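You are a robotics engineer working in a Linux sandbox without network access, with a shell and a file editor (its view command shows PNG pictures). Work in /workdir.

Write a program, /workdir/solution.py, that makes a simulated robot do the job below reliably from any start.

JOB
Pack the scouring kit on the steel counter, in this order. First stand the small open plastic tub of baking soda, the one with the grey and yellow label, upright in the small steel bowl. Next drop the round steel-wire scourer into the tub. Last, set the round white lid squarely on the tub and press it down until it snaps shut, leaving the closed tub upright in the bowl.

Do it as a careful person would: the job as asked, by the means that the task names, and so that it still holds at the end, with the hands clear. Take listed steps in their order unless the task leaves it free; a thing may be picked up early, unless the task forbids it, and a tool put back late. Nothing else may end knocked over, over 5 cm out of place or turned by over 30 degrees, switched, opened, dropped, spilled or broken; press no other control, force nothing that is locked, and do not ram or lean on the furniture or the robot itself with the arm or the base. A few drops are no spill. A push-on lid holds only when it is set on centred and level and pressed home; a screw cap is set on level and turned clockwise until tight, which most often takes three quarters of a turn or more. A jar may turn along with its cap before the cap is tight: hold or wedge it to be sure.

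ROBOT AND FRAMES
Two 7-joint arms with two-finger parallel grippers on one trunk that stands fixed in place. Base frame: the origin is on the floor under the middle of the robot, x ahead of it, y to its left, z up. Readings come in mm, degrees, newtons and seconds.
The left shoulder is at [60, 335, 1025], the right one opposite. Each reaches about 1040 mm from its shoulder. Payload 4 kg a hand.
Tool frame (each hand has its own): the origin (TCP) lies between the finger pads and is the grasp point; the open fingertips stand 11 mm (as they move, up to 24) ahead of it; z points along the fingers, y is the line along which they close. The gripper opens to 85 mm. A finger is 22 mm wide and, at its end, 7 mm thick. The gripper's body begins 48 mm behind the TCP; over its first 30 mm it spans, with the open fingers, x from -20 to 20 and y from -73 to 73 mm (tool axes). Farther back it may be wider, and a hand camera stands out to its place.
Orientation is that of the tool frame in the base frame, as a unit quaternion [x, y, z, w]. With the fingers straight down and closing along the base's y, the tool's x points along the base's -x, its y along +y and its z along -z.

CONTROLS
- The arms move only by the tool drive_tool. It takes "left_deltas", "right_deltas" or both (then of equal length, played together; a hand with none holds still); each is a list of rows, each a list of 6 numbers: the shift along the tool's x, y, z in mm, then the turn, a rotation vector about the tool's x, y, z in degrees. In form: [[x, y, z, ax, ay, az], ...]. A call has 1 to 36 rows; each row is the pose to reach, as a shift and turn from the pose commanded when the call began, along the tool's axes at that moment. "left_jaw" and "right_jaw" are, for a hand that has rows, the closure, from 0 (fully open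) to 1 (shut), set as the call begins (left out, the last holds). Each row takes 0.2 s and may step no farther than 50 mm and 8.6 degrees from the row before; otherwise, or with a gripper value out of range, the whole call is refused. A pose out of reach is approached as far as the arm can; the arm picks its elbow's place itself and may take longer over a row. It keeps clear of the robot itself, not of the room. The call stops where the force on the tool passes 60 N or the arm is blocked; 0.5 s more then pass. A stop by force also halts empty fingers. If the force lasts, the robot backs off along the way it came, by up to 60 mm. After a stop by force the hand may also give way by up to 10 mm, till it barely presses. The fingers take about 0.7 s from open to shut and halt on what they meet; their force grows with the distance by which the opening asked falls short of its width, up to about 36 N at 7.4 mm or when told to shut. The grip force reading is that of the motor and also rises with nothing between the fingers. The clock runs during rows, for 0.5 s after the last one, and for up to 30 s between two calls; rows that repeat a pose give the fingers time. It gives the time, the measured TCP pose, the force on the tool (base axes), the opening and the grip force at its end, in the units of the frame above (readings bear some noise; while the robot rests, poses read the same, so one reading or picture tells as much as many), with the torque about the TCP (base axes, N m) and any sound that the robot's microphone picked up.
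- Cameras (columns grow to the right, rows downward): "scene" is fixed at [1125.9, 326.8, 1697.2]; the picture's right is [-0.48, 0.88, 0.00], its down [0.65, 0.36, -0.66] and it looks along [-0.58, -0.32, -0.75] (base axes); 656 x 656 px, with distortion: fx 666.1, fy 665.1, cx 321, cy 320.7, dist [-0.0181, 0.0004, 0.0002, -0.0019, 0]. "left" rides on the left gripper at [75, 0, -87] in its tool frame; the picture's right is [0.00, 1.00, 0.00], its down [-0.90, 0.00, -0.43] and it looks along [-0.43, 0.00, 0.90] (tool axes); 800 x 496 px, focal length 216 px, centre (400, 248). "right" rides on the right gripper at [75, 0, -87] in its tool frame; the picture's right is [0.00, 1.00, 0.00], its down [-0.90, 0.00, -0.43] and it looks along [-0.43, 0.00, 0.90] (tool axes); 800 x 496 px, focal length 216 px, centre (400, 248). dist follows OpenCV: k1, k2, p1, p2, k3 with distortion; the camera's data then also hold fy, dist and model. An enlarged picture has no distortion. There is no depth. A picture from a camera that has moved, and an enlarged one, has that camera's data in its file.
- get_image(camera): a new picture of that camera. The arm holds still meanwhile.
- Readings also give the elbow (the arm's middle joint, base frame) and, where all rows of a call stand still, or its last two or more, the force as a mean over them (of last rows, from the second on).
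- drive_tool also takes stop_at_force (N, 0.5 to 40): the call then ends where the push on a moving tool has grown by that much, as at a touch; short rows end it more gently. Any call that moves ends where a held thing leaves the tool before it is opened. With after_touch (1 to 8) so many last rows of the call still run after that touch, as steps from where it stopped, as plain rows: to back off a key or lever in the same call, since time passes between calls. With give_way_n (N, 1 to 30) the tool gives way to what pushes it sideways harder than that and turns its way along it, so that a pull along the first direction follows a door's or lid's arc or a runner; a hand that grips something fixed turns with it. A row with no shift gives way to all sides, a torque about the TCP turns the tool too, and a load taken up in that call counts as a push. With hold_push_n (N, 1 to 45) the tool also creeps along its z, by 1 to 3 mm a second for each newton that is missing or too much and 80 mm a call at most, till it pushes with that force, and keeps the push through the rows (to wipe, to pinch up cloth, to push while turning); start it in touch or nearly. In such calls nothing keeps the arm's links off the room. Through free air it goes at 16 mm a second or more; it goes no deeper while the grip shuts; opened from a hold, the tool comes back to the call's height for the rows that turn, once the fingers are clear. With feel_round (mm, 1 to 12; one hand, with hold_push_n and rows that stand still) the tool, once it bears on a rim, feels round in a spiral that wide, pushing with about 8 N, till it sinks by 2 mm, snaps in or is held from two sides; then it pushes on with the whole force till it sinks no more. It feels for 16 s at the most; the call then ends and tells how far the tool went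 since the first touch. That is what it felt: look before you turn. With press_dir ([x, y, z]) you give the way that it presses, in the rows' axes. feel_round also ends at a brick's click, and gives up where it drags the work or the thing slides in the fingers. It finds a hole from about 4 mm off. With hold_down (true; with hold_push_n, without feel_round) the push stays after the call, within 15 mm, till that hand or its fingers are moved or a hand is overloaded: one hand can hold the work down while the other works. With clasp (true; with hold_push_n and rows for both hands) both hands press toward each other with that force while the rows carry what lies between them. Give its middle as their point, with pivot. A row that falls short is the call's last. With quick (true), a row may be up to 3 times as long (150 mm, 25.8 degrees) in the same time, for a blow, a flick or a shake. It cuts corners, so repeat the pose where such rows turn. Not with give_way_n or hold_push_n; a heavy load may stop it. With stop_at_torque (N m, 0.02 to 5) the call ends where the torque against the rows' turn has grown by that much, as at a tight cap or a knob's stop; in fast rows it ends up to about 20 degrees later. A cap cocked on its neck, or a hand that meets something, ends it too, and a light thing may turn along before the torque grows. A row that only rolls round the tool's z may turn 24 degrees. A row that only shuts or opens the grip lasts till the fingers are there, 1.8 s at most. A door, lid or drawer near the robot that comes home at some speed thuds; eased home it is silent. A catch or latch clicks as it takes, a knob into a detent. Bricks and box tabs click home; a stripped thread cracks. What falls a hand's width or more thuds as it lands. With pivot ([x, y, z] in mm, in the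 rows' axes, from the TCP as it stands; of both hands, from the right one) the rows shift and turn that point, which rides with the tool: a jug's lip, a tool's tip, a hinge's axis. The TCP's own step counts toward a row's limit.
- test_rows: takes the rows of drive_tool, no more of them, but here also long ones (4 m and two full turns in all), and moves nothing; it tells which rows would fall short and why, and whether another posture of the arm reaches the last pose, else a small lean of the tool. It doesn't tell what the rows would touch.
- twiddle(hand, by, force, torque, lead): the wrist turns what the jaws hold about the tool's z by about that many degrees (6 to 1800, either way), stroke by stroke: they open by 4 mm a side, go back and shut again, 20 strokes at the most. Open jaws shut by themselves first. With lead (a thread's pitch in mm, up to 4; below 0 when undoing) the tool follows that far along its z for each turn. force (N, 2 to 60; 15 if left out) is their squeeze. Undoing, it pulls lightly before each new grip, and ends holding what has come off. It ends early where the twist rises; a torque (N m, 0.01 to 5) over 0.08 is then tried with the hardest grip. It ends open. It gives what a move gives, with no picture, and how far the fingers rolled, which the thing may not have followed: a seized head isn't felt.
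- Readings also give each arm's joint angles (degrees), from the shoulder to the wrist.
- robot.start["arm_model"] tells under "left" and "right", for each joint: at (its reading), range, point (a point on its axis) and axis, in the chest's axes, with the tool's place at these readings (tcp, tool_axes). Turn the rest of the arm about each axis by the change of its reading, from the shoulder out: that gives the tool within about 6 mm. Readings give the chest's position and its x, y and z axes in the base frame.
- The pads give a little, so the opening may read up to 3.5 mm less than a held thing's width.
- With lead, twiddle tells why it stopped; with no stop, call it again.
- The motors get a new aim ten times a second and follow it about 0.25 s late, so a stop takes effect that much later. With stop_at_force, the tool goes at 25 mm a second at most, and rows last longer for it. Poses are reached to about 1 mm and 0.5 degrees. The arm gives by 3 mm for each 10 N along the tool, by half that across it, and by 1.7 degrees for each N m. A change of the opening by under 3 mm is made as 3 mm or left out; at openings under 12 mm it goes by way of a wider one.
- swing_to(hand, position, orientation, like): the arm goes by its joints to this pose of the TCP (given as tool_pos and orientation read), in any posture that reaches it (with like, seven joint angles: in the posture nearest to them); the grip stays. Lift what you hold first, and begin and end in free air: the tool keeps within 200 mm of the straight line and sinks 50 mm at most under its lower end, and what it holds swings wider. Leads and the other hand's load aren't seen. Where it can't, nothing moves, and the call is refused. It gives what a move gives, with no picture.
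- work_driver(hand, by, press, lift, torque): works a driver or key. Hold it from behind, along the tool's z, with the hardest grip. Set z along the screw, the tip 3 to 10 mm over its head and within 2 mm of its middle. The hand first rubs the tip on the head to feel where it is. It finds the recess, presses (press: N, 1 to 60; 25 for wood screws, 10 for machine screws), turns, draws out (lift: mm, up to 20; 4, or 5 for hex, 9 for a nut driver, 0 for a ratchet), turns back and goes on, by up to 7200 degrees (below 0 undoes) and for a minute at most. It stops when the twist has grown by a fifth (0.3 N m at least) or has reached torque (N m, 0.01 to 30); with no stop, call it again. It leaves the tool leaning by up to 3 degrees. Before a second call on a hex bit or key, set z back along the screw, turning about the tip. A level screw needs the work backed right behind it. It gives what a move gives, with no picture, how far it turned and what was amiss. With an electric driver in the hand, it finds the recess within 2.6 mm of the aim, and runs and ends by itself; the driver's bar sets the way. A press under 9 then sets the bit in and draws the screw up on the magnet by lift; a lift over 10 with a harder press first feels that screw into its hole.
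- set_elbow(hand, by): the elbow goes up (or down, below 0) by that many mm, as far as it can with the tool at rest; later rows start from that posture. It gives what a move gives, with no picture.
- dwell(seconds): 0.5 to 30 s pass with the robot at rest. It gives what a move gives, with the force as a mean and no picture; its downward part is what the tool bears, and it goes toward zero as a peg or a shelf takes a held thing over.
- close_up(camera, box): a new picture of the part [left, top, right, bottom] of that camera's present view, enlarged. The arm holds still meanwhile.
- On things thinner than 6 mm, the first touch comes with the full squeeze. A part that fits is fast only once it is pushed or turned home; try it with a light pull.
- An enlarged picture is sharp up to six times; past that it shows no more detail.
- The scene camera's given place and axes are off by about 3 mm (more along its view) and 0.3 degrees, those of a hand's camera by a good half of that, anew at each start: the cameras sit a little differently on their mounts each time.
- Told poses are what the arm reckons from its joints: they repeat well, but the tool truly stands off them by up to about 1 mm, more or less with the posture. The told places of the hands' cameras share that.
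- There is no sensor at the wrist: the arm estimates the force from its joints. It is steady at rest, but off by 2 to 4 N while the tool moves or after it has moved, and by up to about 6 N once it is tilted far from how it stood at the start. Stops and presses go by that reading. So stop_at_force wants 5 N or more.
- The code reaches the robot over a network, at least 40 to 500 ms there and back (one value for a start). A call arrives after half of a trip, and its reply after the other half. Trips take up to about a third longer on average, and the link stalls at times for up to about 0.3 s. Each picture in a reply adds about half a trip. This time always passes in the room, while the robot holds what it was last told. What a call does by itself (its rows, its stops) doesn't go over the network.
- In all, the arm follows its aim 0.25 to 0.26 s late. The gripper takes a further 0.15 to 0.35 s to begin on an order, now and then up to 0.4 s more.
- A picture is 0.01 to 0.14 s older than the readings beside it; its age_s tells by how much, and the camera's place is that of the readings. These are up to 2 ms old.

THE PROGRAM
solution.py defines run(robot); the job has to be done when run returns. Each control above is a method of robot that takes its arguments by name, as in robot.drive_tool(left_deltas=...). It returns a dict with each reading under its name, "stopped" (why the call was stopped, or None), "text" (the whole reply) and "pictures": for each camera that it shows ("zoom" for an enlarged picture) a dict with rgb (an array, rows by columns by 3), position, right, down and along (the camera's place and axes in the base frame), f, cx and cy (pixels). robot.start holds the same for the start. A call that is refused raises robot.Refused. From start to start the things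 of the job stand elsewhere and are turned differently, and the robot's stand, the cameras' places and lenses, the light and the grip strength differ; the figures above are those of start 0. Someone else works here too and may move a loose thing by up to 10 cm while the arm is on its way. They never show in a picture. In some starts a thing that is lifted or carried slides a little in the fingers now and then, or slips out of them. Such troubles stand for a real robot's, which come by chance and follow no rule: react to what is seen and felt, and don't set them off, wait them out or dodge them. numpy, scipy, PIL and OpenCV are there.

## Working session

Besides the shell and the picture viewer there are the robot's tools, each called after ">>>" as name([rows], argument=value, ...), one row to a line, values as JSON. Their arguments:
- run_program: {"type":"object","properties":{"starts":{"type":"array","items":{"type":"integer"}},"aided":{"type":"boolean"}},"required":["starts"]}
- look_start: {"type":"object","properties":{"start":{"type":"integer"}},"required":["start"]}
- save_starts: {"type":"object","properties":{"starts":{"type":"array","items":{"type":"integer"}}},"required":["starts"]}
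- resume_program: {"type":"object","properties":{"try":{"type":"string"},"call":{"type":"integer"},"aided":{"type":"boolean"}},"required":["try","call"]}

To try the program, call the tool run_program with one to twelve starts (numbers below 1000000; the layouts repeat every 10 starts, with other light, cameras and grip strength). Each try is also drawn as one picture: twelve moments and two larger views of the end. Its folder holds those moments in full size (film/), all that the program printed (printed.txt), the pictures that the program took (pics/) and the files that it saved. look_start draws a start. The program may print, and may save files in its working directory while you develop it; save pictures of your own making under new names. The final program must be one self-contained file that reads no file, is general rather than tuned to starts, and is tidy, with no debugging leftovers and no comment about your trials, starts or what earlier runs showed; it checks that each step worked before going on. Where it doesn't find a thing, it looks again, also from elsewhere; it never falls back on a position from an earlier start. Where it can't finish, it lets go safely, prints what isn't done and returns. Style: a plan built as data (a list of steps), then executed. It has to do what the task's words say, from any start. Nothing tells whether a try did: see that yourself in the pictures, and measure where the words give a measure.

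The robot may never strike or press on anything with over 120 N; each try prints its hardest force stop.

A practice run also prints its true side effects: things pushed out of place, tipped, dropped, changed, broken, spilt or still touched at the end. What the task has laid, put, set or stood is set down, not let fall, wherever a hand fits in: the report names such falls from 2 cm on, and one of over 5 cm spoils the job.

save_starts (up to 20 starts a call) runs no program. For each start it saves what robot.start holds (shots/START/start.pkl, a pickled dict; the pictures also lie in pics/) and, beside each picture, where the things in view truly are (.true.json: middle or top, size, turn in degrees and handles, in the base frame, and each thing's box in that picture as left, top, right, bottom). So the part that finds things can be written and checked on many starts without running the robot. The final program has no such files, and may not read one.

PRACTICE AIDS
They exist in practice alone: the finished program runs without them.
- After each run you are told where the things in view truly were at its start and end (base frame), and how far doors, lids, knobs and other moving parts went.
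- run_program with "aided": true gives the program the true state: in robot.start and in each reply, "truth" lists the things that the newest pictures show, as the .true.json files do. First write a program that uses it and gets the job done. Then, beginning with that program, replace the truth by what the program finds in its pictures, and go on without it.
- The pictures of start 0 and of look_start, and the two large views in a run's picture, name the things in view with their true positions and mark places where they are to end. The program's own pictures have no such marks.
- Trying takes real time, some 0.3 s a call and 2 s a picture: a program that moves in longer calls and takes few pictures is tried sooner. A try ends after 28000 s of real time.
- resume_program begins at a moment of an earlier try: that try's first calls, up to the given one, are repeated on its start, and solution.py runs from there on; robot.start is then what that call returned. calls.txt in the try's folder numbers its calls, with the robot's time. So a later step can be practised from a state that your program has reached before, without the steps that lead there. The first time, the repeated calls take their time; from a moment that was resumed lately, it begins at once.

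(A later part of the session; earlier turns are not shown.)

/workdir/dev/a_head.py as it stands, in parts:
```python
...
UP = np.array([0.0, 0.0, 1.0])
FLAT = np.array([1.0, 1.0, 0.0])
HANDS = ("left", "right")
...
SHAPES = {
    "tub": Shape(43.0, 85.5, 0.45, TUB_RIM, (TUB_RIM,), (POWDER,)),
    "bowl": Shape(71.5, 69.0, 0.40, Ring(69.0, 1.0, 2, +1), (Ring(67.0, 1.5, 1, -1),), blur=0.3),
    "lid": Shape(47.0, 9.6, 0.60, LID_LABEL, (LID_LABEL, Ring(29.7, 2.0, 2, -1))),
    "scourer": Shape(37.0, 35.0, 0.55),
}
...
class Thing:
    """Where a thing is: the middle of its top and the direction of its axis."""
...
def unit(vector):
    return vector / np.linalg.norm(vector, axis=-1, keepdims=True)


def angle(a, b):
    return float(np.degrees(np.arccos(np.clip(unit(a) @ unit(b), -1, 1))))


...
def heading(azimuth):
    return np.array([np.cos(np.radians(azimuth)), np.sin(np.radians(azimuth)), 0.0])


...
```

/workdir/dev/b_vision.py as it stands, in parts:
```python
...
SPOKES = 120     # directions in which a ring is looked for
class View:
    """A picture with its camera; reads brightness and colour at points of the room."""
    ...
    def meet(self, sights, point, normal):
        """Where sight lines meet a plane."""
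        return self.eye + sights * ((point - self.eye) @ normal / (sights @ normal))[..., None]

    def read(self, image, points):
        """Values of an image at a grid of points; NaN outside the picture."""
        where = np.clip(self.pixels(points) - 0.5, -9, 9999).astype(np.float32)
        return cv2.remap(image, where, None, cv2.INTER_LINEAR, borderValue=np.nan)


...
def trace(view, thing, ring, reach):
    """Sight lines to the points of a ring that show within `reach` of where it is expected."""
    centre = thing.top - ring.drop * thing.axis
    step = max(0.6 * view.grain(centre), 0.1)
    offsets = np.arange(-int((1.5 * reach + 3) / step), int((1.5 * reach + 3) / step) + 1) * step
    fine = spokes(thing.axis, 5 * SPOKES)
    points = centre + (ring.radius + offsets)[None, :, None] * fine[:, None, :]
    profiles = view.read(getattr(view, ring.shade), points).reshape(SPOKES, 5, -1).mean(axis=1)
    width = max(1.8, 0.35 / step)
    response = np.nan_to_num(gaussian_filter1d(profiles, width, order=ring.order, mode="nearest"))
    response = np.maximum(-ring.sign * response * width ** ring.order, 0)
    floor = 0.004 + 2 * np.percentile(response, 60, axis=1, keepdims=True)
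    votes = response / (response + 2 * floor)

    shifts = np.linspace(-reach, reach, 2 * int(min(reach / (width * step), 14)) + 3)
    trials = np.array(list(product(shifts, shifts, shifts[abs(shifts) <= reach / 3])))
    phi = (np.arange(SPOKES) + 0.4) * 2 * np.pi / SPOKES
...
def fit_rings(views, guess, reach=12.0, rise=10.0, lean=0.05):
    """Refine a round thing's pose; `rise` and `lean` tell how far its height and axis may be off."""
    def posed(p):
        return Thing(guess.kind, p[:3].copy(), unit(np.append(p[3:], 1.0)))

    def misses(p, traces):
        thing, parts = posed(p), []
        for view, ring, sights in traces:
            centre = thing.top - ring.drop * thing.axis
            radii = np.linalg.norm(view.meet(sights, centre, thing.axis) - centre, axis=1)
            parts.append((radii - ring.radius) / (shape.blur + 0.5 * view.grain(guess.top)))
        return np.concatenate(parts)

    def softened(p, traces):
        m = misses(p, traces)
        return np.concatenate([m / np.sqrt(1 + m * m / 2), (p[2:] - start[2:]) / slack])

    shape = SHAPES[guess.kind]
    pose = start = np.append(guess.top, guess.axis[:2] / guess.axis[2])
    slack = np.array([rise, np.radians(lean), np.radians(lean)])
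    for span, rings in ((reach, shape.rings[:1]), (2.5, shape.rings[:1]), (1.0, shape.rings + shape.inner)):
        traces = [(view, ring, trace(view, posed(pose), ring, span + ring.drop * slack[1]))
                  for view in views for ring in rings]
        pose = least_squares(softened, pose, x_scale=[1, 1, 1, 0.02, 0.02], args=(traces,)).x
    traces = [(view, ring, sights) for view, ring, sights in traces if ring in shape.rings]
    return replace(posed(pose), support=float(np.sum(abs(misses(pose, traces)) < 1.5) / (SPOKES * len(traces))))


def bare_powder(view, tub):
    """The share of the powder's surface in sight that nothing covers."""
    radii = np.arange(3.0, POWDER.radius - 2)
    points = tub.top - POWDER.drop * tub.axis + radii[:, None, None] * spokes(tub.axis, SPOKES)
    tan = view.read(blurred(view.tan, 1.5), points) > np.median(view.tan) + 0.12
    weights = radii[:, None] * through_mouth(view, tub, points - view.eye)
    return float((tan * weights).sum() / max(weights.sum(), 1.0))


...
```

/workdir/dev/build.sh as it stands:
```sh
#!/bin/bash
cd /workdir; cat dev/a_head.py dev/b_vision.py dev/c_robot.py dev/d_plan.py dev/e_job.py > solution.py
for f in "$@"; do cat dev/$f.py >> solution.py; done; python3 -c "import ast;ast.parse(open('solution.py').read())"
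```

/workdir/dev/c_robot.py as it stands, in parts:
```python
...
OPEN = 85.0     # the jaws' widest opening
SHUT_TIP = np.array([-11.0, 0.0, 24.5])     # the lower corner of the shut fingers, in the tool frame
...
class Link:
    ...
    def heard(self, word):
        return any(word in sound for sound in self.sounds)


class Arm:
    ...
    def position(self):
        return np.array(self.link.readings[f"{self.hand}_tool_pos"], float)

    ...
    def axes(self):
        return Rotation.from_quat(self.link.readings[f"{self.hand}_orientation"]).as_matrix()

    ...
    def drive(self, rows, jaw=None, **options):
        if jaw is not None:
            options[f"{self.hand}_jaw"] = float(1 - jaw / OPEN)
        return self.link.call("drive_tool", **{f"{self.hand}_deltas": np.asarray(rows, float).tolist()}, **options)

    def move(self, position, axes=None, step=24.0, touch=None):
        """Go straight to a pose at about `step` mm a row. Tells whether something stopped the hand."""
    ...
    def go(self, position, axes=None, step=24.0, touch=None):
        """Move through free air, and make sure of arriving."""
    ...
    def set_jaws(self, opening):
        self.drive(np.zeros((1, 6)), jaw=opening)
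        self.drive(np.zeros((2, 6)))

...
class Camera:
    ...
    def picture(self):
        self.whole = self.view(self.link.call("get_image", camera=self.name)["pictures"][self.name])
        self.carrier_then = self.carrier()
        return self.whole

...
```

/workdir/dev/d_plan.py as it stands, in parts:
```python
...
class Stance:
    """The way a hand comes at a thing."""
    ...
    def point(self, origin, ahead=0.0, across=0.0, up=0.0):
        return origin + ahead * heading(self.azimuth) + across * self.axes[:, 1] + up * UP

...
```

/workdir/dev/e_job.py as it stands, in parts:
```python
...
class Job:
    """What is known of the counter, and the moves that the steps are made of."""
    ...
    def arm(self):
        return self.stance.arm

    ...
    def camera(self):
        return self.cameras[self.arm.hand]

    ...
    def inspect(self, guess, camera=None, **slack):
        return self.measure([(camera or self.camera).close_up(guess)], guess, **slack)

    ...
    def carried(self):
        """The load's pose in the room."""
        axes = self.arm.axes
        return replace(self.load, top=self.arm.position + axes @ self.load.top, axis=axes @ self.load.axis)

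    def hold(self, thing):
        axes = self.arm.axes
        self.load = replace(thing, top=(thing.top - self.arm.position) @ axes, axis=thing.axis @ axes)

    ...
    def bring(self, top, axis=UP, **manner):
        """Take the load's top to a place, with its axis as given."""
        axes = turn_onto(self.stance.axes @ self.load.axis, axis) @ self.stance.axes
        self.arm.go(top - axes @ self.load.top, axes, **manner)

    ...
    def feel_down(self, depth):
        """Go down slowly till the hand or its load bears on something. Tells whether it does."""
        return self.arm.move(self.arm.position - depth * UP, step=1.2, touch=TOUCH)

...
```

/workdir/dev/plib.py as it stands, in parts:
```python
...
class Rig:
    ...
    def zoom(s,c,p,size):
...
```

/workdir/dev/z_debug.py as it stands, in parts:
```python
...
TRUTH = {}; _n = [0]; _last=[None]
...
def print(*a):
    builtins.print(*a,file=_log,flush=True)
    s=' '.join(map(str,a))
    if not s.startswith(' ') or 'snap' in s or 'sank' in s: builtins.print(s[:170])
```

```bash
cd /workdir/runs; cut -c1-165 022_start23/log.txt | sed -n 1,78p
```

```text
   mount left [ 72.9  -0.4 -88.8] 0.66
   mount right [ 73.3   1.8 -85.7] 0.71
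   [8] see tub x1 sup 1.00 at [ 652.6 -218.6  847.8] lean [0. 0.] err [-1.4  0.4  0.8] true tilt 0 
   [9] see bowl x1 sup 0.87 at [806.7  91.  842.6] lean [-0.  0.] err [-3.3  1.   3.6] true tilt 0 
   [10] see lid x1 sup 1.00 at [514.4 199.7 807.5] lean [-0. -0.] err [ 1.4 -0.3 -1.5] true tilt 0 
   [11] see scourer x1 sup 0.92 at [668.5 -89.5 822.6] lean [0. 0.] err [-1.5  0.5  0.6] true tilt 0 
 [12] stance ('tub', 'bowl') right 11.25 50 ground 805.1 joints [  6. -22.  -6. 114.   7.  51. -16.]
   [16] see tub x1 sup 1.00 at [ 653.3 -219.2  847.2] lean [0.1 0. ] err [-0.7 -0.2  0.2] true tilt 0 
   [19] see tub x1 sup 0.97 at [ 653.6 -219.   846.8] lean [-0.3 -0.1] err [-0.4  0.  -0.2] true tilt 0 
   [21] see tub x1 sup 0.91 at [ 653.6 -218.6  846.7] lean [0.1 0. ] err [-0.4  0.4 -0.3] true tilt 0 
   [23] see tub x1 sup 0.93 at [ 653.5 -218.8  846.7] lean [0.8 0.2] err [-0.5  0.2 -0.3] true tilt 0 
   [28] see tub x1 sup 0.70 at [ 655.  -218.1  950.7] lean [-0.   0.1] err [-0.  -0.1 -0.3] true tilt 0 
     load [ 7.6 -0.1 23.5] w 83.6 gf 28.4
   [30] see bowl x1 sup 0.83 at [808.6  88.6 839.1] lean [0. 0.] err [-1.4 -1.4  0.1] true tilt 0 
   [32] see bowl x1 sup 0.86 at [807.2  90.8 839.6] lean [0.1 0. ] err [-2.8  0.8  0.6] true tilt 0 
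   [32] see bowl x2 sup 0.46 at [807.3  90.8 839.5] lean [0.1 0. ] err [-2.7  0.8  0.5] true tilt 0 
 [32] stance ('bowl',) right 30.0 50 ground 805.1 joints [ 46.  35.   4.  95.  80.   8. -90.]
   [34] see tub x1 sup 0.97 at [807.9  92.1 952.4] lean [0.7 0.4] err [-0.1  0.1  0.4] true tilt 0 
     load [ 8.3 -0.2 23.5] w 83.6 gf 28.4
   [36] see tub x1 sup 0.98 at [807.7  90.2 866.9] lean [ 0.1 -0.1] err [-0.3  0.2 -0.1] true tilt 1 
     load [ 7.8 -0.1 23.7] w 83.6 gf 28.5
   [37] see bowl x1 sup 0.49 at [811.1  88.3 842.5] lean [0.1 0. ] err [ 1.1 -1.7  3.5] true tilt 0 
   [39] stop [800.7, 87.7, 872.1] F [1.8, 1.2, 0.3] w 83.6 28.6 the force on the tool changed by as much 
   [47] see tub x1 sup 0.94 at [802.6  88.1 853.7] lean [ 0.2 -0.6] err [-0.4  0.1  0.7] true tilt 1 
   [49] see bowl x1 sup 1.00 at [802.3  87.8 839.6] lean [0.1 0. ] err [-1.7 -0.2  0.6] true tilt 0 
Done: stand the tub in the bowl.
 [51] stance ('scourer', 'tub') left -33.75 42 ground 805.1 joints [-10. -20.  16.  98.  -5.  78.  26.]
   [55] see scourer x1 sup 0.99 at [671.  -90.5 822.6] lean [0. 0.] err [ 1.  -0.5  0.6] true tilt 0 
   [58] see scourer x1 sup 1.00 at [670.  -90.5 822.6] lean [0. 0.] err [ 0.  -0.5  0.6] true tilt 0 
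   [60] see scourer x1 sup 0.96 at [670.5 -90.5 822.6] lean [0. 0.] err [ 0.5 -0.5  0.6] true tilt 0 
   [64] see scourer x1 sup 0.77 at [669.  -94.6 955.9] lean [0. 0.] err [-3.  -2.6 10.9] true tilt None 964.0
     load [4.2 4.7 4. ] w 53.6 gf 4.1
   [66] see tub x1 sup 1.00 at [803.   87.8 854.3] lean [ 0.  -0.7] err [-0.  -0.2  1.3] true tilt 1 
 [66] stance ('tub',) left -15.0 42 ground 805.1 joints [ 17.  30.  -4.  97.  26.  12. -28.]
   [67] see scourer x1 sup 0.76 at [695.4 113.  956.6] lean [0. 0.] err [-1.6 -3.  13.6] true tilt None 962.0
     load [4.7 3.  4. ] w 53.2 gf 3.1
   [70] see bowl x1 sup 0.62 at [803.6  87.7 839.1] lean [0.1 0. ] err [-0.4 -0.3  0.1] true tilt 0 
   [81] see tub x1 sup 0.98 at [803.5  87.3 854.1] lean [ 0.2 -0.6] err [ 0.5 -0.7  1.1] true tilt 1 
   bare 0.13 [803.0, 88.0, 869.0] 890.0
Done: drop the scourer into the tub.
 [84] stance ('lid', 'tub') right 56.25 60 ground 805.1 joints [ -9. -20.  16.  98.  -5.  78.  25.]
   [89] see lid x1 sup 1.00 at [513.2 200.5 807.3] lean [-0.   0.1] err [ 0.2  0.5 -1.7] true tilt 0 
   [92] see lid x1 sup 1.00 at [512.8 200.4 808.4] lean [-0.   0.1] err [-0.2  0.4 -0.6] true tilt 0 
   [93] stop [486.8, 160.5, 819.1] F [2.0, -1.2, 1.9] w 85.2 0.0 the force on the tool changed by as much 
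   [95] see lid x1 sup 1.00 at [513.  200.8 808. ] lean [-0.   0.1] err [ 0.   0.8 -1. ] true tilt 0 
   [100] see lid x1 sup 1.00 at [516.9 205.1 956.7] lean [-0.   0.1] err [-0.1  0.1 -0.3] true tilt 0 
     load [25.  -0.2 -8.2] w 84.8 gf 32.3
   [103] see tub x1 sup 0.80 at [803.1  86.7 853.5] lean [ 0.1 -0.4] err [ 0.1 -1.3  0.5] true tilt 1 
   [105] see tub x1 sup 0.98 at [802.3  88.5 854. ] lean [ 0.3 -0.7] err [-0.7  0.5  1. ] true tilt 1 
   [105] see tub x2 sup 0.69 at [803.5  87.8 852.7] lean [-0.2 -0.3] err [ 0.5 -0.2 -0.3] true tilt 1 
 [105] stance ('tub',) right 30.0 60 ground 804.1 joints [  62.   46.   36.   92. -146.   14.  123.]
   [107] see lid x1 sup 1.00 at [803.7  86.8 954. ] lean [ 0.  -0.1] err [-0.3  0.8 -1. ] true tilt 0 
     load [25.2 -0.1 -8.2] w 84.8 gf 32.0
   [109] see lid x1 sup 1.00 at [803.5  87.4 914.8] lean [-0.3 -0.3] err [ 0.5  0.4 -1.2] true tilt 0 
     load [25.4  0.3 -8. ] w 84.8 gf 31.9
   [110] see bowl x1 sup 0.41 at [800.   85.9 849. ] lean [0.1 0. ] err [-4.  -2.1 10. ] true tilt 0 
   [112] stop [778.9, 71.7, 904.3] F [-0.9, -1.7, -1.3] w 84.4 30.9 it sank and bears again, or is held from two sides; the commanded pose is now the measured one sn
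   [120] see lid x1 sup 1.00 at [801.5  85.8 893. ] lean [-3.8 -3.7] err [-0.5  0.8 -1. ] true tilt 5 
   [122] see bowl x1 sup 0.95 at [803.9  87.8 839.5] lean [0.1 0. ] err [-1.1 -1.2  0.5] true tilt 0 
 [122] stance ('lid', 'tub') right 33.75 60 ground 804.1 joints [  48.   44.   31.   92. -135.   21.  121.]
   [126] see lid x1 sup 1.00 at [802.8  85.6 893.1] lean [-3.8 -3.7] err [ 0.8  0.6 -0.9] true tilt 5 
   [129] see lid x1 sup 1.00 at [801.7  85.5 893. ] lean [-3.8 -3.7] err [-0.3  0.5 -1. ] true tilt 5 
   [131] see lid x1 sup 1.00 at [801.6  86.  893.4] lean [-3.8 -3.7] err [-0.4  1.  -0.6] true tilt 5 
   [136] see lid x1 sup 0.12 at [775.   36.2 957. ] lean [1.3 0.3] err [-30.  -51.8   8. ] true tilt 18 
     load [22.  -0.  -7.1] w 84.0 gf 31.8
   [138] see tub x1 sup 0.23 at [806.6  77.5 862.9] lean [-0.8  0.1] err [  8.6 118.5 -48.1] true tilt 17 
   [140] see tub x1 sup 0.09 at [814.6  96.1 843.1] lean [-5.5 -3.3] err [126.6 -51.9 -65.9] true tilt 18 
   [142] see tub x1 sup 0.36 at [785.5  88.4 870.1] lean [-8.7 -2.2] err [116.5  77.4 -40.9] true tilt 18 
Trying again to snap the lid onto the tub: the tub is not where it was.
   [143] see lid x1 sup 0.12 at [622.9   2.1 955.7] lean [-0.8 -3.4] err [-57.1 -14.9   5.7] true tilt 18 
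     load [22. -0. -7.] w 84.0 gf 31.2
   [147] see tub x1 sup 0.24 at [676.4  23.3 856. ] lean [ 0. -0.] err [  7.4  12.3 -54. ] true tilt 18 
   [148] see tub x1 sup 0.38 at [674.3  37.  847.7] lean [0. 0.] err [  5.3  26.  -62.3] true tilt 18 
   [149] see tub x1 sup 0.05 at [589.3  64.5 847.1] lean [-0.  0.] err [-79.7  53.5 -62.9] true tilt 18 
   [150] see tub x1 sup 0.36 at [669.5  11.3 853. ] lean [-0. -0.] err [  0.5   0.3 -57. ] true tilt 18 
   [151] see tub x1 sup 0.30 at [672.  -51.1 891.8] lean [0. 0.] err [  3.  -62.1 -18.2] true tilt 18 
   [152] see tub x1 sup 0.27 at [679.  -10.  826.8] lean [-0. -0.] err [ 10.  -21.  -83.2] true tilt 18 
   [153] see tub x1 sup 0.33 at [706.3  31.9 868.2] lean [-0. -0.] err [ 37.3  20.9 -41.8] true tilt 18 
```

```bash
cd /workdir/runs; for s in 21 22 24; do echo == $s; sed -n '/Done: drop/,$p' 022_start$s/log.txt | cut -c1-190 | head -24; done
```

```text
== 21
Done: drop the scourer into the tub.
 [81] stance ('lid', 'tub') right 11.25 60 ground 806.3 joints [ 49.  22.   4. 111. -15.   5.  14.]
   [85] see lid x1 sup 1.00 at [600.8 334.2 808.3] lean [-0.1 -0.1] err [ 0.8  0.2 -0.7] true tilt 0 
   [88] see lid x1 sup 1.00 at [600.5 334.3 808.3] lean [-0.1 -0.1] err [ 0.5  0.3 -0.7] true tilt 0 
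   [91] see lid x1 sup 1.00 at [600.4 334.2 808.8] lean [-0.1 -0.1] err [ 0.4  0.2 -0.2] true tilt 0 
   [96] see lid x1 sup 1.00 at [604.9 336.2 958.5] lean [-0.1 -0.1] err [-0.1  0.2 -0.5] true tilt 0 
     load [24.7  0.1 -8.1] w 85.3 gf 25.3
   [98] see tub x1 sup 0.80 at [532.8 150.4 854.3] lean [-0.1  0.1] err [ 0.8 -0.6  1.3] true tilt 0 
   [100] see tub x1 sup 0.87 at [530.8 150.9 854.1] lean [ 0.2 -0.1] err [-1.2 -0.1  1.1] true tilt 0 
   [100] see tub x2 sup 0.50 at [531.4 151.  853.4] lean [-0.  -0.1] err [-0.6  0.   0.4] true tilt 0 
 [100] stance ('tub',) right 60.0 60 ground 806.3 joints [ 67.  25.  24. 130.  28. -38. -24.]
   [102] see lid x1 sup 1.00 at [531.8 150.1 957.7] lean [-0.4 -0.1] err [ 0.8  0.1 -0.3] true tilt 0 
     load [24.9  0.  -7.9] w 85.3 gf 25.5
   [104] see lid x1 sup 1.00 at [531.3 151.3 914.5] lean [ 0.2 -0.1] err [ 0.3  0.3 -0.5] true tilt 0 
     load [24.8 -0.2 -8.1] w 85.3 gf 25.1
   [105] see bowl x1 sup 0.38 at [529.3 146.7 843.3] lean [ 0.  -0.1] err [-2.7 -4.3  4.3] true tilt 0 
   [107] stop [523.5, 123.2, 905.6] F [-0.5, 4.7, 7.3] w 84.0 26.7 None 
   [108] stop [520.9, 129.1, 906.6] F [-0.1, -1.2, 7.4] w 81.6 15.7 None 
Trying again to snap the lid onto the tub: the lid did not snap.
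   [110] see lid x1 sup 0.62 at [537.6 157.3 952.8] lean [-0.8 -4.2] err [ 1.6  2.3 -1.2] true tilt 9 
   [114] see lid x1 sup 1.00 at [534.2 152.2 897.1] lean [ -7.3 -10.7] err [ 1.2  0.2 -0.9] true tilt 13 
 [114] stance ('lid', 'tub') right 33.75 60 ground 806.3 joints [ 42.  28.  15. 123.  50. -41. -32.]
   [118] see lid x1 sup 1.00 at [534.3 152.1 897.2] lean [ -7.3 -10.7] err [ 1.3  0.1 -0.8] true tilt 13 
   [121] see lid x1 sup 1.00 at [534.2 152.  897.1] lean [ -7.3 -10.7] err [ 1.2 -0.  -0.9] true tilt 13 
== 22
Done: drop the scourer into the tub.
 [83] stance ('lid', 'tub') right 56.25 60 ground 803.9 joints [ -9. -20.  16.  98.  -5.  78.  26.]
   [87] see lid x1 sup 1.00 at [539.1 300.5 807.3] lean [0.1 0. ] err [ 0.1  0.5 -1.7] true tilt 0 
   [90] see lid x1 sup 1.00 at [538.7 300.6 808.5] lean [0.1 0. ] err [-0.3  0.6 -0.5] true tilt 0 
   [91] stop [513.3, 262.9, 819.2] F [1.6, 2.6, 3.4] w 85.2 0.3 the force on the tool changed by as much 
   [93] see lid x1 sup 1.00 at [539.1 300.3 807.9] lean [0.1 0. ] err [ 0.1  0.3 -1.1] true tilt 0 
   [98] see lid x1 sup 0.50 at [545.8 309.8 945. ] lean [0.1 0.1] err [  2.8   4.8 -12. ] true tilt 0 
     load [22. -0. -7.] w 85.2 gf 34.4
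   [100] see tub x1 sup 0.88 at [801.4 171.4 853.8] lean [-0.5  0.2] err [-0.6 -0.6  0.8] true tilt 1 
   [102] see tub x1 sup 0.94 at [800.8 172.7 853.3] lean [-0.2 -0.1] err [-1.2  0.7  0.3] true tilt 1 
   [102] see tub x2 sup 0.86 at [801.5 172.6 852.8] lean [-0.6 -0.2] err [-0.5  0.6 -0.2] true tilt 1 
 [102] stance ('tub',) right 37.5 60 ground 804.2 joints [ 56.  47.  22.  82.  38. -10. -53.]
   [104] see lid x1 sup 0.50 at [807.2 176.5 945.9] lean [-0.6 -0. ] err [  4.2   3.5 -12.1] true tilt 1 
     load [22.1  0.1 -6.7] w 85.2 gf 34.8
   [106] see lid x1 sup 0.50 at [807.9 177.9 901.5] lean [-0.6  0. ] err [  4.9   3.9 -11.5] true tilt 1 
     load [22.1  0.1 -6.7] w 85.2 gf 34.4
   [107] see bowl x1 sup 0.33 at [798.8 170.9 849.3] lean [0.  0.2] err [-3.2 -1.1 10.3] true tilt 0 
   [109] stop [783.2, 163.9, 911.3] F [-2.8, 2.8, 10.4] w 83.2 20.9 None 
   [110] stop [788.1, 166.5, 912.3] F [-1.5, 6.0, 10.3] w 79.6 17.3 None 
Trying again to snap the lid onto the tub: the lid did not snap.
   [111] stop [791.5, 159.2, 932.9] F [1.6, 2.1, 2.4] w 78.0 0.1 the held thing left the tool; the comman 
   [112] see lid x1 sup 1.00 at [823.3 187.5 896.1] lean [ 3.4 -2.5] err [ 0.3 -0.5 -2.9] true tilt 4 
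   [116] see lid x1 sup 0.16 at [803.1 178.6 896.6] lean [-0.   2.1] err [-19.9  -9.4  -2.4] true tilt 4 
   [118] see lid x1 sup 0.11 at [793.8 166.2 907.6] lean [ 3.  -1.2] err [-29.2 -21.8   8.6] true tilt 4 
== 24
Done: drop the scourer into the tub.
 [80] stance ('lid', 'tub') left 11.25 60 ground 805.2 joints [  11.   36.   11.   94.  118.   -3. -124.]
   [84] see lid x1 sup 1.00 at [685.8 249.8 808. ] lean [-0.1  0. ] err [ 0.8 -0.2 -1. ] true tilt 0 
   [87] see lid x1 sup 1.00 at [685.5 249.9 808.5] lean [-0.1  0. ] err [ 0.5 -0.1 -0.5] true tilt 0 
   [88] stop [639.9, 241.9, 819.2] F [-1.0, 0.5, 0.8] w 85.3 0.4 the force on the tool changed by as much 
   [90] see lid x1 sup 1.00 at [685.6 251.4 807.3] lean [-0.1  0. ] err [ 0.6  1.4 -1.7] true tilt 0 
   [94] stop [667.4, 247.1, 906.9] F [-1.3, 1.1, -1.7] w 77.2 0.0 the held thing left the tool; the comman 
   [95] see lid x1 sup 0.08 at [733.2 241.4 893.4] lean [0.1 0.5] err [48.2 -8.6 84.4] true tilt 0 
Trying again to snap the lid onto the tub: the lid slipped out of the fingers.
   [100] see lid x1 sup 1.00 at [685.7 250.6 808.2] lean [-0.  0.] err [ 0.7  0.6 -0.8] true tilt 0 
 [100] stance ('lid', 'tub') left 11.25 60 ground 804.2 joints [   3.   32.  -25.  119.  124.   47. -140.]
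   [104] see lid x1 sup 1.00 at [686.2 250.6 807.7] lean [-0.1  0. ] err [ 1.2  0.6 -1.3] true tilt 0 
   [107] see lid x1 sup 1.00 at [685.7 250.4 808.3] lean [-0.1  0. ] err [ 0.7  0.4 -0.7] true tilt 0 
   [108] stop [640.2, 241.0, 819.3] F [-1.6, 0.6, 1.2] w 85.3 0.1 the force on the tool changed by as much 
   [110] see lid x1 sup 1.00 at [685.8 250.6 808.4] lean [-0.1  0. ] err [ 0.8  0.6 -0.6] true tilt 0 
   [115] see lid x1 sup 1.00 at [692.1 252.5 956.5] lean [0.3 0.1] err [ 0.1  0.5 -0.5] true tilt 0 
     load [25.1 -0.1 -8.4] w 85.3 gf 26.1
   [117] see tub x1 sup 0.88 at [861.  295.2 853.9] lean [-0.5  0.6] err [-1.  -0.8  0.9] true tilt 1 
   [119] see tub x1 sup 0.98 at [861.3 297.1 853.7] lean [-0.7 -0. ] err [-0.7  1.1  0.7] true tilt 1 
   [119] see tub x2 sup 0.84 at [862.  296.2 852.7] lean [-1.   0.3] err [ 0.   0.2 -0.3] true tilt 1 
 [119] stance ('tub',) left 0.0 60 ground 804.3 joints [ -33.   43.  -36.  101.  157.   20. -135.]
   [121] see lid x1 sup 1.00 at [868.1 296.1 950.9] lean [-2.1  0.1] err [ 0.1  0.1 -1.1] true tilt 2 
Trying again to snap the lid onto the tub: the lid slipped out of the fingers.
   [126] see lid x1 sup 1.00 at [868.4 296.1 897.6] lean [ 6.4 -0.3] err [ 0.4  0.1 -1.4] true tilt 7 
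```

```bash
cd /workdir
head -3 runs/022_start21/log.txt; sed -n 100,108p runs/022_start21/calls.txt; sed -n 36,48p runs/022_start23/calls.txt
cat > dev/qlib.py <<'EOF'
def T(k):
    t=TRUTH.get(k); return t and (t['centre'],t.get('tilt'))
def setup(robot,hand,az,tilt,mount,ground=804.):
    job=Job(robot); job.ground=ground; arm=job.arms[HANDS.index(hand)]; job.stance=Stance(arm,az,tilt)
    job.camera.mount=np.array(mount); job.camera.picture(); return job
def state(job,tag):
    r=job.link.readings; h=job.arm.hand
    print(tag,job.arm.position,'F',r[h+'_contact_force'],'w',job.arm.width,r[h+'_grip_force'],job.link.sounds[-1:],'|',str(r.get('stopped'))[-60:])
def rel(job,tag,lid,tub):
    if not lid: print(tag,'unseen',T('lid')); return
    B=np.array([heading(job.stance.azimuth),job.stance.axes[:,1],UP])
    print(tag,'off',B@(lid.top-tub.top),'tilt',np.degrees(B@(lid.axis-tub.axis))[:2],'sup',round(lid.support,2),T('lid'),T('tub'),T('bowl'))
EOF
cat > dev/q3.py <<'EOF'
def run(robot):
    job=setup(robot,'right',60,60,MOUNT); arm=job.arm; st=job.stance
    tub=Thing('tub',np.array([531.4,151,895.7]))
    lid=job.inspect(Thing('lid',st.point(arm.position,24.8,0,-3.3)),lean=5.); job.hold(lid); rel(job,'held',lid,tub)
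    job.bring(st.point(tub.top,0,2.0,9.6+1.0),step=3.); state(job,'low')
    rel(job,'low',job.inspect(job.carried(),lean=5.),tub); g=job.carried()
    arm.set_jaws(OPEN); state(job,'open'); lid=job.inspect(g,lean=5.); rel(job,'open',lid,tub)
    for d in (2,4,19):
        arm.move(st.point(arm.position,-d),step=2.); state(job,'back'); lid=job.inspect(lid,lean=5.); rel(job,'back',lid,tub)
    arm.move(arm.position+30*UP); lid=job.inspect(lid,lean=5.); rel(job,'up',lid,tub)
    arm.set_jaws(0)
    tip=lambda up: lid.top+up*UP-st.axes@SHUT_TIP
    arm.go(tip(30),st.axes); arm.go(tip(4),st.axes,step=6.)
    d=unit(np.array([.15,.15,.3])*(-UP@arm.axes))
    r=arm.drive(np.zeros((10,6)),hold_push_n=30,feel_round=4,press_dir=d.tolist()); state(job,'feel'); print('TEXT',r['text'][:100]); builtins.print([l for l in r['text'].split('\n') if 'feel' in l or 'touch' in l or 'went' in l])
    arm.move(arm.position+30*UP,step=6.); arm.set_jaws(OPEN); arm.move(st.point(tub.top,-50,0,40)); rel(job,'end',job.inspect(lid,lean=5.),tub)
EOF
```

```text
   mount left [ 74.8  -1.3 -88.8] 0.73
   mount right [ 73.7   0.9 -84.6] 0.67
   [8] see tub x1 sup 1.00 at [800.8 -25.6 849. ] lean [0. 0.] err [-1.2 -2.6  2. ] true tilt 0 
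100 163.4 s close_up
101 165.6 s drive_tool
102 165.7 s close_up
103 168.2 s drive_tool
104 168.3 s close_up
105 168.7 s close_up
106 170.5 s drive_tool
107 188.2 s drive_tool
108 205.0 s drive_tool
36 68.1 s close_up
37 68.5 s close_up
38 70.0 s drive_tool
39 73.0 s drive_tool
40 75.2 s drive_tool
41 76.3 s drive_tool
42 78.4 s drive_tool
43 80.7 s drive_tool
44 81.6 s drive_tool
45 82.7 s drive_tool
46 84.7 s drive_tool
47 84.9 s close_up
48 86.8 s drive_tool
```

```bash
cd /workdir; sed -i 's/MOUNT/[73.7,0.9,-84.6]/' dev/q3.py; dev/build.sh z_debug qlib q3
```

```text
(no output)
```

>>> resume_program(try="022_start21", call=104, aided=true)

```text
start 21: the program ran to its end; ended at 198 s after 25 calls; force stops 0; side effects: none; picture: runs/023_start21/film.png
truly, at the start (base frame, mm): baking soda tub middle [802.0, -23.0, 847.0], turned -35.0 degrees; small steel bowl middle [534.0, 158.0, 839.0], turned -38.0 degrees; steel scourer middle [649.0, -311.0, 822.0], turned 45.0 degrees
truly, at the end (base frame, mm): baking soda tub middle [530.0, 148.0, 853.0], turned -9.0 degrees; small steel bowl middle [530.0, 148.0, 839.0], turned -39.0 degrees; steel scourer middle [527.0, 144.0, 852.0]; lid middle [530.0, 149.0, 896.0], turned -39.0 degrees
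held off [ 0.4 -0.3 24.3] tilt [-0.   0.2] sup 1.0 ([531.0, 151.0, 916.0], 0) ([532.0, 151.0, 853.0], 0) ([532.0, 151.0, 839.0], 0)
low [520.1 128.6 913.7] F [-0.8, 1.4, 0.0] w 85.3 25.2 [] | None
low off [-0.2  1.2  9.9] tilt [0.  0.2] sup 1.0 ([532.0, 150.0, 901.0], 0) ([532.0, 151.0, 853.0], 0) ([532.0, 151.0, 839.0], 0)
open [520.2 128.4 915.1] F [-0.7, 0.9, 0.1] w 85.3 0.0 [] | None
open off [0.6 1.7 6.9] tilt [-1.   3.3] sup 1.0 ([532.0, 151.0, 898.0], 3) ([532.0, 151.0, 853.0], 0) ([532.0, 151.0, 839.0], 0)
back [519.8 126.8 915. ] F [-1.6, 1.0, -0.4] w 85.3 0.1 [] | None
back off [0.5 1.8 6.7] tilt [-1.   3.3] sup 1.0 ([532.0, 151.0, 898.0], 3) ([532.0, 151.0, 853.0], 0) ([532.0, 151.0, 839.0], 0)
back [517.3 123.6 915.2] F [-0.2, 1.6, -1.3] w 85.3 0.0 [] | None
back off [0.3 1.6 6.8] tilt [-1.   3.3] sup 1.0 ([532.0, 151.0, 898.0], 3) ([532.0, 151.0, 853.0], 0) ([532.0, 151.0, 839.0], 0)
back [508.7 106.7 915.3] F [1.9, 1.1, -2.1] w 85.3 0.0 [] | None
back off [0.7 2.  7. ] tilt [-1.   3.3] sup 1.0 ([532.0, 151.0, 898.0], 3) ([532.0, 151.0, 853.0], 0) ([532.0, 151.0, 839.0], 0)
up off [0.5 2.1 6.5] tilt [-1.   3.3] sup 1.0 ([532.0, 151.0, 898.0], 3) ([532.0, 151.0, 853.0], 0) ([532.0, 151.0, 839.0], 0)
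   [20] stop [543.7, 161.1, 920.7] F [-0.1, 0.7, -2.3] w 0.0 22.2 it sank and bears again, or is held from two sides; the commanded pose is now the measured one 
feel [543.7 161.1 920.7] F [-0.1, 0.7, -2.3] w 0.0 22.2 [] | d from two sides; the commanded pose is now the measured one
TEXT t: 192.0
left_tool_pos: [330.0, 440.1, 1200.2]
left_orientation: [0.976, 0.001, 0.217, 0.0]
left_con
['the right tool went since the first touch: [16.3, 22.4, -3.5]']
end off [-1.8  0.6  4.7] tilt [0.6 0.4] sup 1.0 ([530.0, 149.0, 896.0], 1) ([530.0, 148.0, 853.0], 1) ([530.0, 148.0, 839.0], 0)
```

```bash
cd /workdir; cat > dev/q3.py <<'EOF'
OFF=(0,2.5)
def run(robot):
    job=setup(robot,'right',60,60,[73.7,0.9,-84.6]); arm=job.arm; st=job.stance
    tub=Thing('tub',np.array([531.4,151,895.7]))
    lid=job.inspect(Thing('lid',st.point(arm.position,24.8,0,-3.3)),lean=5.); job.hold(lid)
    job.bring(st.point(tub.top,*OFF,9.6+1.0),step=3.); g=job.carried()
    arm.set_jaws(OPEN); lid=job.inspect(g,lean=5.); rel(job,'open',lid,tub)
    arm.move(st.point(arm.position,-12),step=4.); arm.move(arm.position+30*UP); arm.set_jaws(0)
    tip=lambda up: lid.top+up*UP-st.axes@SHUT_TIP
    for k in range(3):
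        tilt=(lid.axis-tub.axis)*FLAT
        if np.degrees(np.linalg.norm(tilt))<1.5: break
        way=-unit(tilt)
        arm.go(tip(20),st.axes); arm.go(tip(3),st.axes,step=6.)
        s=job.feel_down(9); state(job,f'touch {s} tip-top {arm.position[2]-tip(0)[2]:.1f}')
        p=arm.position-1.0*UP
        rows=[np.append(arm.axes.T@(p+d*way-arm.position),[0,0,0]) for d in (0,0,1,2,3,4,5,6,6)]
        arm.drive(rows); state(job,'dragged')
        arm.move(arm.position+20*UP); arm.move(st.point(tip(20),-40)); lid=job.inspect(lid,lean=5.); rel(job,'look',lid,tub)
    arm.go(tip(20),st.axes); arm.go(tip(1),st.axes,step=6.)
    d=unit(np.array([.15,.15,.3])*(-UP@arm.axes))
    for F in (15,25,35):
        r=arm.drive(np.zeros((6,6)),hold_push_n=F,press_dir=d.tolist()); state(job,f'press{F}'); print('tip',arm.position-tip(0))
        if job.link.heard('snap'): break
    arm.move(arm.position+30*UP,step=6.); arm.set_jaws(OPEN); arm.move(st.point(tub.top,-50,0,40)); rel(job,'end',job.inspect(lid,lean=5.),tub)
EOF
dev/build.sh z_debug qlib q3
```

```text
(no output)
```

>>> resume_program(try="022_start21", call=104, aided=true)

```text
start 21: the program ran to its end; ended at 202 s after 27 calls; force stops 0; side effects: none; picture: runs/024_start21/film.png
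truly, at the start (base frame, mm): baking soda tub middle [802.0, -23.0, 847.0], turned -35.0 degrees; small steel bowl middle [534.0, 158.0, 839.0], turned -38.0 degrees; steel scourer middle [649.0, -311.0, 822.0], turned 45.0 degrees
truly, at the end (base frame, mm): baking soda tub middle [533.0, 151.0, 853.0], turned -9.0 degrees; small steel bowl middle [532.0, 151.0, 839.0], turned -38.0 degrees; steel scourer middle [531.0, 148.0, 853.0]; lid middle [535.0, 153.0, 894.0], turned -41.0 degrees
open off [0.9 2.2 6.9] tilt [-0.4  3.7] sup 1.0 ([533.0, 151.0, 898.0], 4) ([532.0, 151.0, 853.0], 0) ([532.0, 151.0, 839.0], 0)
touch True tip-top 0.3 [525.9 136.8 924.7] F [0.9, 1.1, 0.9] w 0.0 21.9 [] | ose now lies on the row's line, as far along as the tool got
dragged [521.2 140.2 923.4] F [1.9, 1.0, -1.8] w 0.0 21.6 [] | None
look off [0.9 0.1 4.3] tilt [-0.3  0. ] sup 0.81 ([531.0, 151.0, 896.0], 0) ([532.0, 151.0, 853.0], 0) ([532.0, 151.0, 839.0], 0)
press15 [529.  143.7 922.4] F [-2.4, -2.1, 13.7] w 0.0 18.2 [] | None
tip [4.9 5.5 0.6]
press25 [531.9 147.8 922.5] F [-3.8, -2.5, 24.3] w 0.0 18.1 [] | None
tip [7.8 9.6 0.7]
   [22] stop [536.2, 153.2, 920.2] F [-3.0, -2.0, 35.0] w 0.0 17.9 None snap
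press35 [536.2 153.2 920.2] F [-3.0, -2.0, 35.0] w 0.0 17.9 ['snap'] | None
tip [12.1 15.  -1.6]
end unseen ([535.0, 153.0, 894.0], 4)
```

```bash
cd /workdir; sed -i 's/^OFF=.*/OFF=(1.5,-2.5)/; s/d=unit(np.array(\[.15,.15,.3\])\*(-UP@arm.axes))/d=-UP@arm.axes/; s/for F in (15,25,35)/for F in (35,45)/; s/job.arm.move(st.point(tub.top,-50,0,40))/XX/; s/arm.move(st.point(tub.top,-50,0,40)); rel(job,.end.,job.inspect(lid,lean=5.),tub)/arm.move(st.point(tub.top,-50,0,50)); rel(job,"end",job.inspect(lid,lean=5.),tub)/' dev/q3.py; dev/build.sh z_debug qlib q3
```

```text
(no output)
```

>>> resume_program(try="022_start21", call=104, aided=true)

```text
start 21: the program ran to its end; ended at 198 s after 25 calls; force stops 0; side effects: none; picture: runs/025_start21/film.png
truly, at the start (base frame, mm): baking soda tub middle [802.0, -23.0, 847.0], turned -35.0 degrees; small steel bowl middle [534.0, 158.0, 839.0], turned -38.0 degrees; steel scourer middle [649.0, -311.0, 822.0], turned 45.0 degrees
truly, at the end (base frame, mm): baking soda tub middle [532.0, 152.0, 853.0], turned -10.0 degrees; small steel bowl middle [532.0, 152.0, 839.0], turned -38.0 degrees; steel scourer middle [530.0, 149.0, 853.0]; lid middle [532.0, 152.0, 895.0], turned -39.0 degrees
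open off [ 4.2 -4.6  2.5] tilt [ 0.8 -2.2] sup 0.61 ([529.0, 155.0, 899.0], 6) ([532.0, 151.0, 853.0], 0) ([532.0, 151.0, 839.0], 0)
touch True tip-top 5.0 [521.7 143.1 924.9] F [0.1, 0.4, 1.6] w 0.0 21.7 [] | ose now lies on the row's line, as far along as the tool got
dragged [524.5 139.8 925.7] F [-0.6, 2.0, 2.1] w 0.0 17.8 [] | None
look off [1.1 0.1 4.8] tilt [-0.2  0. ] sup 0.84 ([531.0, 151.0, 896.0], 0) ([532.0, 151.0, 853.0], 0) ([532.0, 151.0, 839.0], 0)
   [20] stop [526.3, 141.1, 920.6] F [-4.4, -4.7, 31.1] w 0.0 18.2 None snap
press35 [526.3 141.1 920.6] F [-4.4, -4.7, 31.1] w 0.0 18.2 ['snap'] | None
tip [ 2.2  2.8 -1.7]
end off [1.8 0.9 3. ] tilt [0.6 0.1] sup 1.0 ([532.0, 152.0, 895.0], 1) ([532.0, 152.0, 853.0], 1) ([532.0, 152.0, 839.0], 0)
```

```bash
cd /workdir; ls runs/025_start21/pics | grep png | tr '\n' ' '; ls runs/022_start22/pics | grep png | sed -n 28,42p | tr '\n' ' '; cat dev/mont.py
```

```text
129_zoom.png 130_right.png 131_zoom.png 135_zoom.png 148_zoom.png 157_zoom.png 077_zoom.png 081_zoom.png 082_zoom.png 086_zoom.png 099_zoom.png 100_zoom.png 108_zoom.png 111_zoom.png 115_zoom.png 121_zoom.png 123_zoom.png 125_zoom.png 128_zoom.png 130_zoom.png 131_zoom.png import sys,glob,numpy as np
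from PIL import Image, ImageDraw
def mont(fs,out='v.png',cols=3,w=600):
    ims=[]
    for f in fs:
        im=Image.open(f).convert('RGB') if isinstance(f,str) else Image.fromarray(f)
        im=im.resize((w,int(im.height*w/im.width)),Image.LANCZOS)
        if isinstance(f,str): ImageDraw.Draw(im).text((3,3),f[-28:],fill=(255,255,0))
        ims.append(im)
    rows=[ims[i:i+cols] for i in range(0,len(ims),cols)]
    H=sum(max(i.height for i in r) for r in rows)
    M=Image.new('RGB',(cols*w,H)); y=0
    for r in rows:
        for k,i in enumerate(r): M.paste(i,(k*w,y))
        y+=max(i.height for i in r)
    M.save(out)
if __name__=='__main__':
    mont(sys.argv[3:],cols=int(sys.argv[1]),w=int(sys.argv[2]))
```

```bash
cd /workdir; python3 dev/mont.py 2 640 runs/025_start21/pics/{131,135,148,157}_zoom.png
```

```text
(no output)
```

View /workdir/v.png

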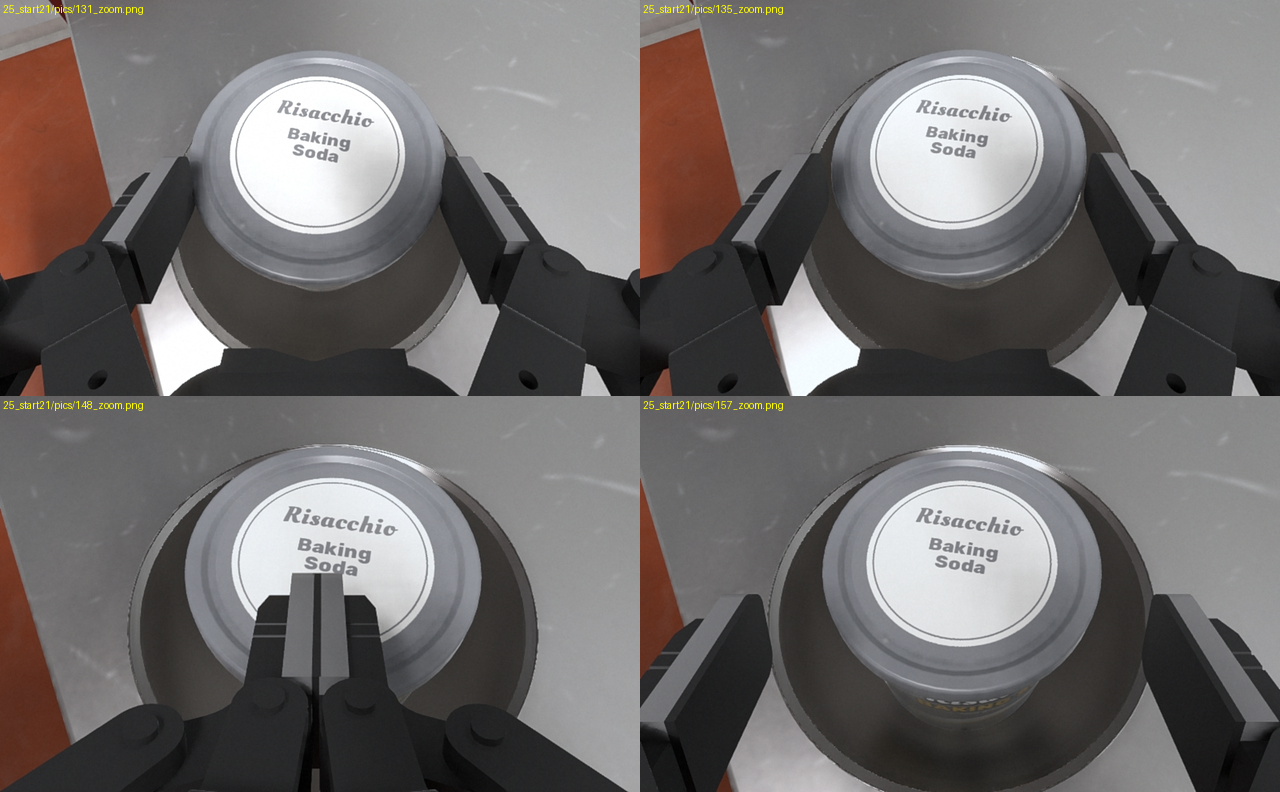

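```bash
cd /workdir
cat > dev/t13.py <<'EOF'
# robustness of ring fits against perturbed guesses
import glob,json,sys,pickle,os
from PIL import Image
from multiprocessing import Pool
exec(open('dev/a_head.py').read()+open('dev/b_vision.py').read())
np.set_printoptions(precision=1,suppress=True,linewidth=170); cv2.setNumThreads(1)
def load(p):
    j=json.load(open(p[:-3]+'json')); j['rgb']=np.array(Image.open(p).convert('RGB')); return View(j)
def label(p):
    V=load(p); s=V.axes.T@np.append((V.size/2-V.middle)/V.focal,1); out=[]
    for k,zs in (('lid',(813,900,915,961)),('tub',(889.5,896,993)),('bowl',(873,))):
        for z in zs:
            if V.eye[2]-z<60 or V.size[0]!=800: continue
            try: f=fit_rings([V],Thing(k,V.meet(s,z*UP,UP)),lean=5. if k!='bowl' else .05)
            except Exception: continue
            if f.support>=(.95 if k=='lid' else .8) and abs(f.top[2]-z)<8 and (k!='tub' or bare_powder(V,f)>.05): out.append((p,k,f.top,f.axis)); break
    return out
def test(a):
    i,(p,k,top,axis)=a; V=load(p); r=np.random.default_rng(i); o=[]
    for _ in range(4):
        ax=unit(axis+np.append(r.uniform(-.1,.1,2),0)*(k!='bowl'))
        f=fit_rings([V],Thing(k,top+r.uniform(-7,7,3),ax),lean=5. if k!='bowl' else .05,reach=REACH)
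        o.append((np.linalg.norm(f.top-top),angle(f.axis,axis),f.support))
    return k,o
REACH=float(sys.argv[1])
if __name__=='__main__':
    with Pool() as P:
        if not os.path.exists('dev/lab.pkl'):
            ps=[p for d in ('022_start21','022_start22','022_start23','022_start24','024_start21','025_start21') for p in sorted(glob.glob(f'runs/{d}/pics/*zoom.png'))[:52]]
            pickle.dump(sum(P.map(label,ps),[]),open('dev/lab.pkl','wb'))
        L=pickle.load(open('dev/lab.pkl','rb')); R=P.map(test,list(enumerate(L)))
    for k in ('lid','tub','bowl'):
        e=np.array([x for kk,o in R if kk==k for x in o]); bad=(e[:,0]>1.5)|(e[:,1]>1.2)
        print(k,len(e),'bad',bad.sum(),'bad accepted',(bad&(e[:,2]>=SHAPES[k].enough)).sum(),'sup of bad',np.round(np.sort(e[bad,2])[::-1][:8],2).tolist(),'err',np.round(e[~bad].mean(0),2).tolist())
EOF
nproc; export OMP_NUM_THREADS=1 OPENBLAS_NUM_THREADS=1; time python3 dev/t13.py 12; python3 dev/t13.py 16
```

```text
2
lid 56 bad 1 bad accepted 1 sup of bad [0.6] err [0.01, 0.02, 1.0]
tub 160 bad 15 bad accepted 12 sup of bad [0.79, 0.65, 0.61, 0.61, 0.61, 0.59, 0.56, 0.56] err [0.04, 0.05, 0.94]
bowl 132 bad 3 bad accepted 3 sup of bad [0.78, 0.69, 0.62] err [0.02, 0.02, 0.89]
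lid 56 bad 3 bad accepted 0 sup of bad [0.5, 0.42, 0.16] err [0.01, 0.02, 1.0]
tub 160 bad 20 bad accepted 19 sup of bad [0.79, 0.77, 0.66, 0.59, 0.57, 0.57, 0.56, 0.56] err [0.03, 0.04, 0.94]
bowl 132 bad 5 bad accepted 5 sup of bad [0.8, 0.8, 0.68, 0.68, 0.58] err [0.02, 0.02, 0.89]
real	1m21.614s
user	2m25.308s
sys	0m12.314s
```

```bash
cd /workdir; export OMP_NUM_THREADS=1 OPENBLAS_NUM_THREADS=1; cp dev/b_vision.py /tmp/b0.py
sed -i 's|width = max(1.8, 0.35 / step)|width = max(1.8, np.clip(reach / 4, 0.35, 1.2) / step)|' dev/b_vision.py; echo A; python3 dev/t13.py 12
sed -i 's|((reach, shape.rings\[:1\]), (2.5, shape.rings\[:1\]), (1.0|((reach, shape.rings[:1]), (5.0, shape.rings[:1]), (2.5, shape.rings[:1]), (1.0|' dev/b_vision.py; echo B; python3 dev/t13.py 12
```

```text
A
lid 56 bad 0 bad accepted 0 sup of bad [] err [0.01, 0.02, 1.0]
tub 160 bad 8 bad accepted 6 sup of bad [0.57, 0.56, 0.52, 0.52, 0.5, 0.45, 0.43, 0.42] err [0.1, 0.13, 0.96]
bowl 132 bad 9 bad accepted 9 sup of bad [0.77, 0.68, 0.68, 0.68, 0.68, 0.62, 0.62, 0.61] err [0.05, 0.02, 0.89]
B
lid 56 bad 0 bad accepted 0 sup of bad [] err [0.01, 0.02, 1.0]
tub 160 bad 7 bad accepted 6 sup of bad [0.63, 0.57, 0.52, 0.51, 0.5, 0.47, 0.43] err [0.1, 0.13, 0.96]
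bowl 132 bad 8 bad accepted 8 sup of bad [0.68, 0.68, 0.68, 0.68, 0.62, 0.6, 0.6, 0.6] err [0.06, 0.02, 0.89]
```

```bash
cd /workdir; export OMP_NUM_THREADS=1 OPENBLAS_NUM_THREADS=1
python3 - <<'EOF'
b=open('dev/b_vision.py').read()
b=b.replace('(5.0, shape.rings[:1]), ','')
old=b[b.index('    shape = SHAPES[guess.kind]\n    pose = start'):b.index('def bare_powder')]
new='''    def settled(pose):
        for span, rings in ((reach, shape.rings[:1]), (2.5, shape.rings[:1]), (1.0, shape.rings + shape.inner)):
            traces = [(view, ring, trace(view, posed(pose), ring, span + ring.drop * slack[1]))
                      for view in views for ring in rings]
            pose = least_squares(softened, pose, x_scale=[1, 1, 1, 0.02, 0.02], args=(traces,)).x
        traces = [(view, ring, sights) for view, ring, sights in traces if ring in shape.rings]
        return replace(posed(pose), support=float(np.sum(abs(misses(pose, traces)) < 1.5) / (SPOKES * len(traces))))

    shape, fits = SHAPES[guess.kind], []
    start = np.append(guess.top, guess.axis[:2] / guess.axis[2])
    slack = np.array([rise, np.radians(lean), np.radians(lean)])
    for nearer in (0.0, 0.05, -0.05):
        fits.append(settled(start + np.append(nearer * (views[0].eye - guess.top), [0, 0])))
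        if fits[-1].support > 0.9:
            break
    return max(fits, key=lambda fit: fit.support)


'''
open('dev/b_vision.py','w').write(b.replace(old,new))
EOF
time python3 dev/t13.py 12
```

```text
lid 56 bad 0 bad accepted 0 sup of bad [] err [0.01, 0.02, 1.0]
tub 160 bad 3 bad accepted 3 sup of bad [0.62, 0.53, 0.46] err [0.1, 0.13, 0.96]
bowl 132 bad 2 bad accepted 2 sup of bad [0.62, 0.62] err [0.02, 0.02, 0.89]
real	0m21.855s
user	0m33.468s
sys	0m3.752s
```

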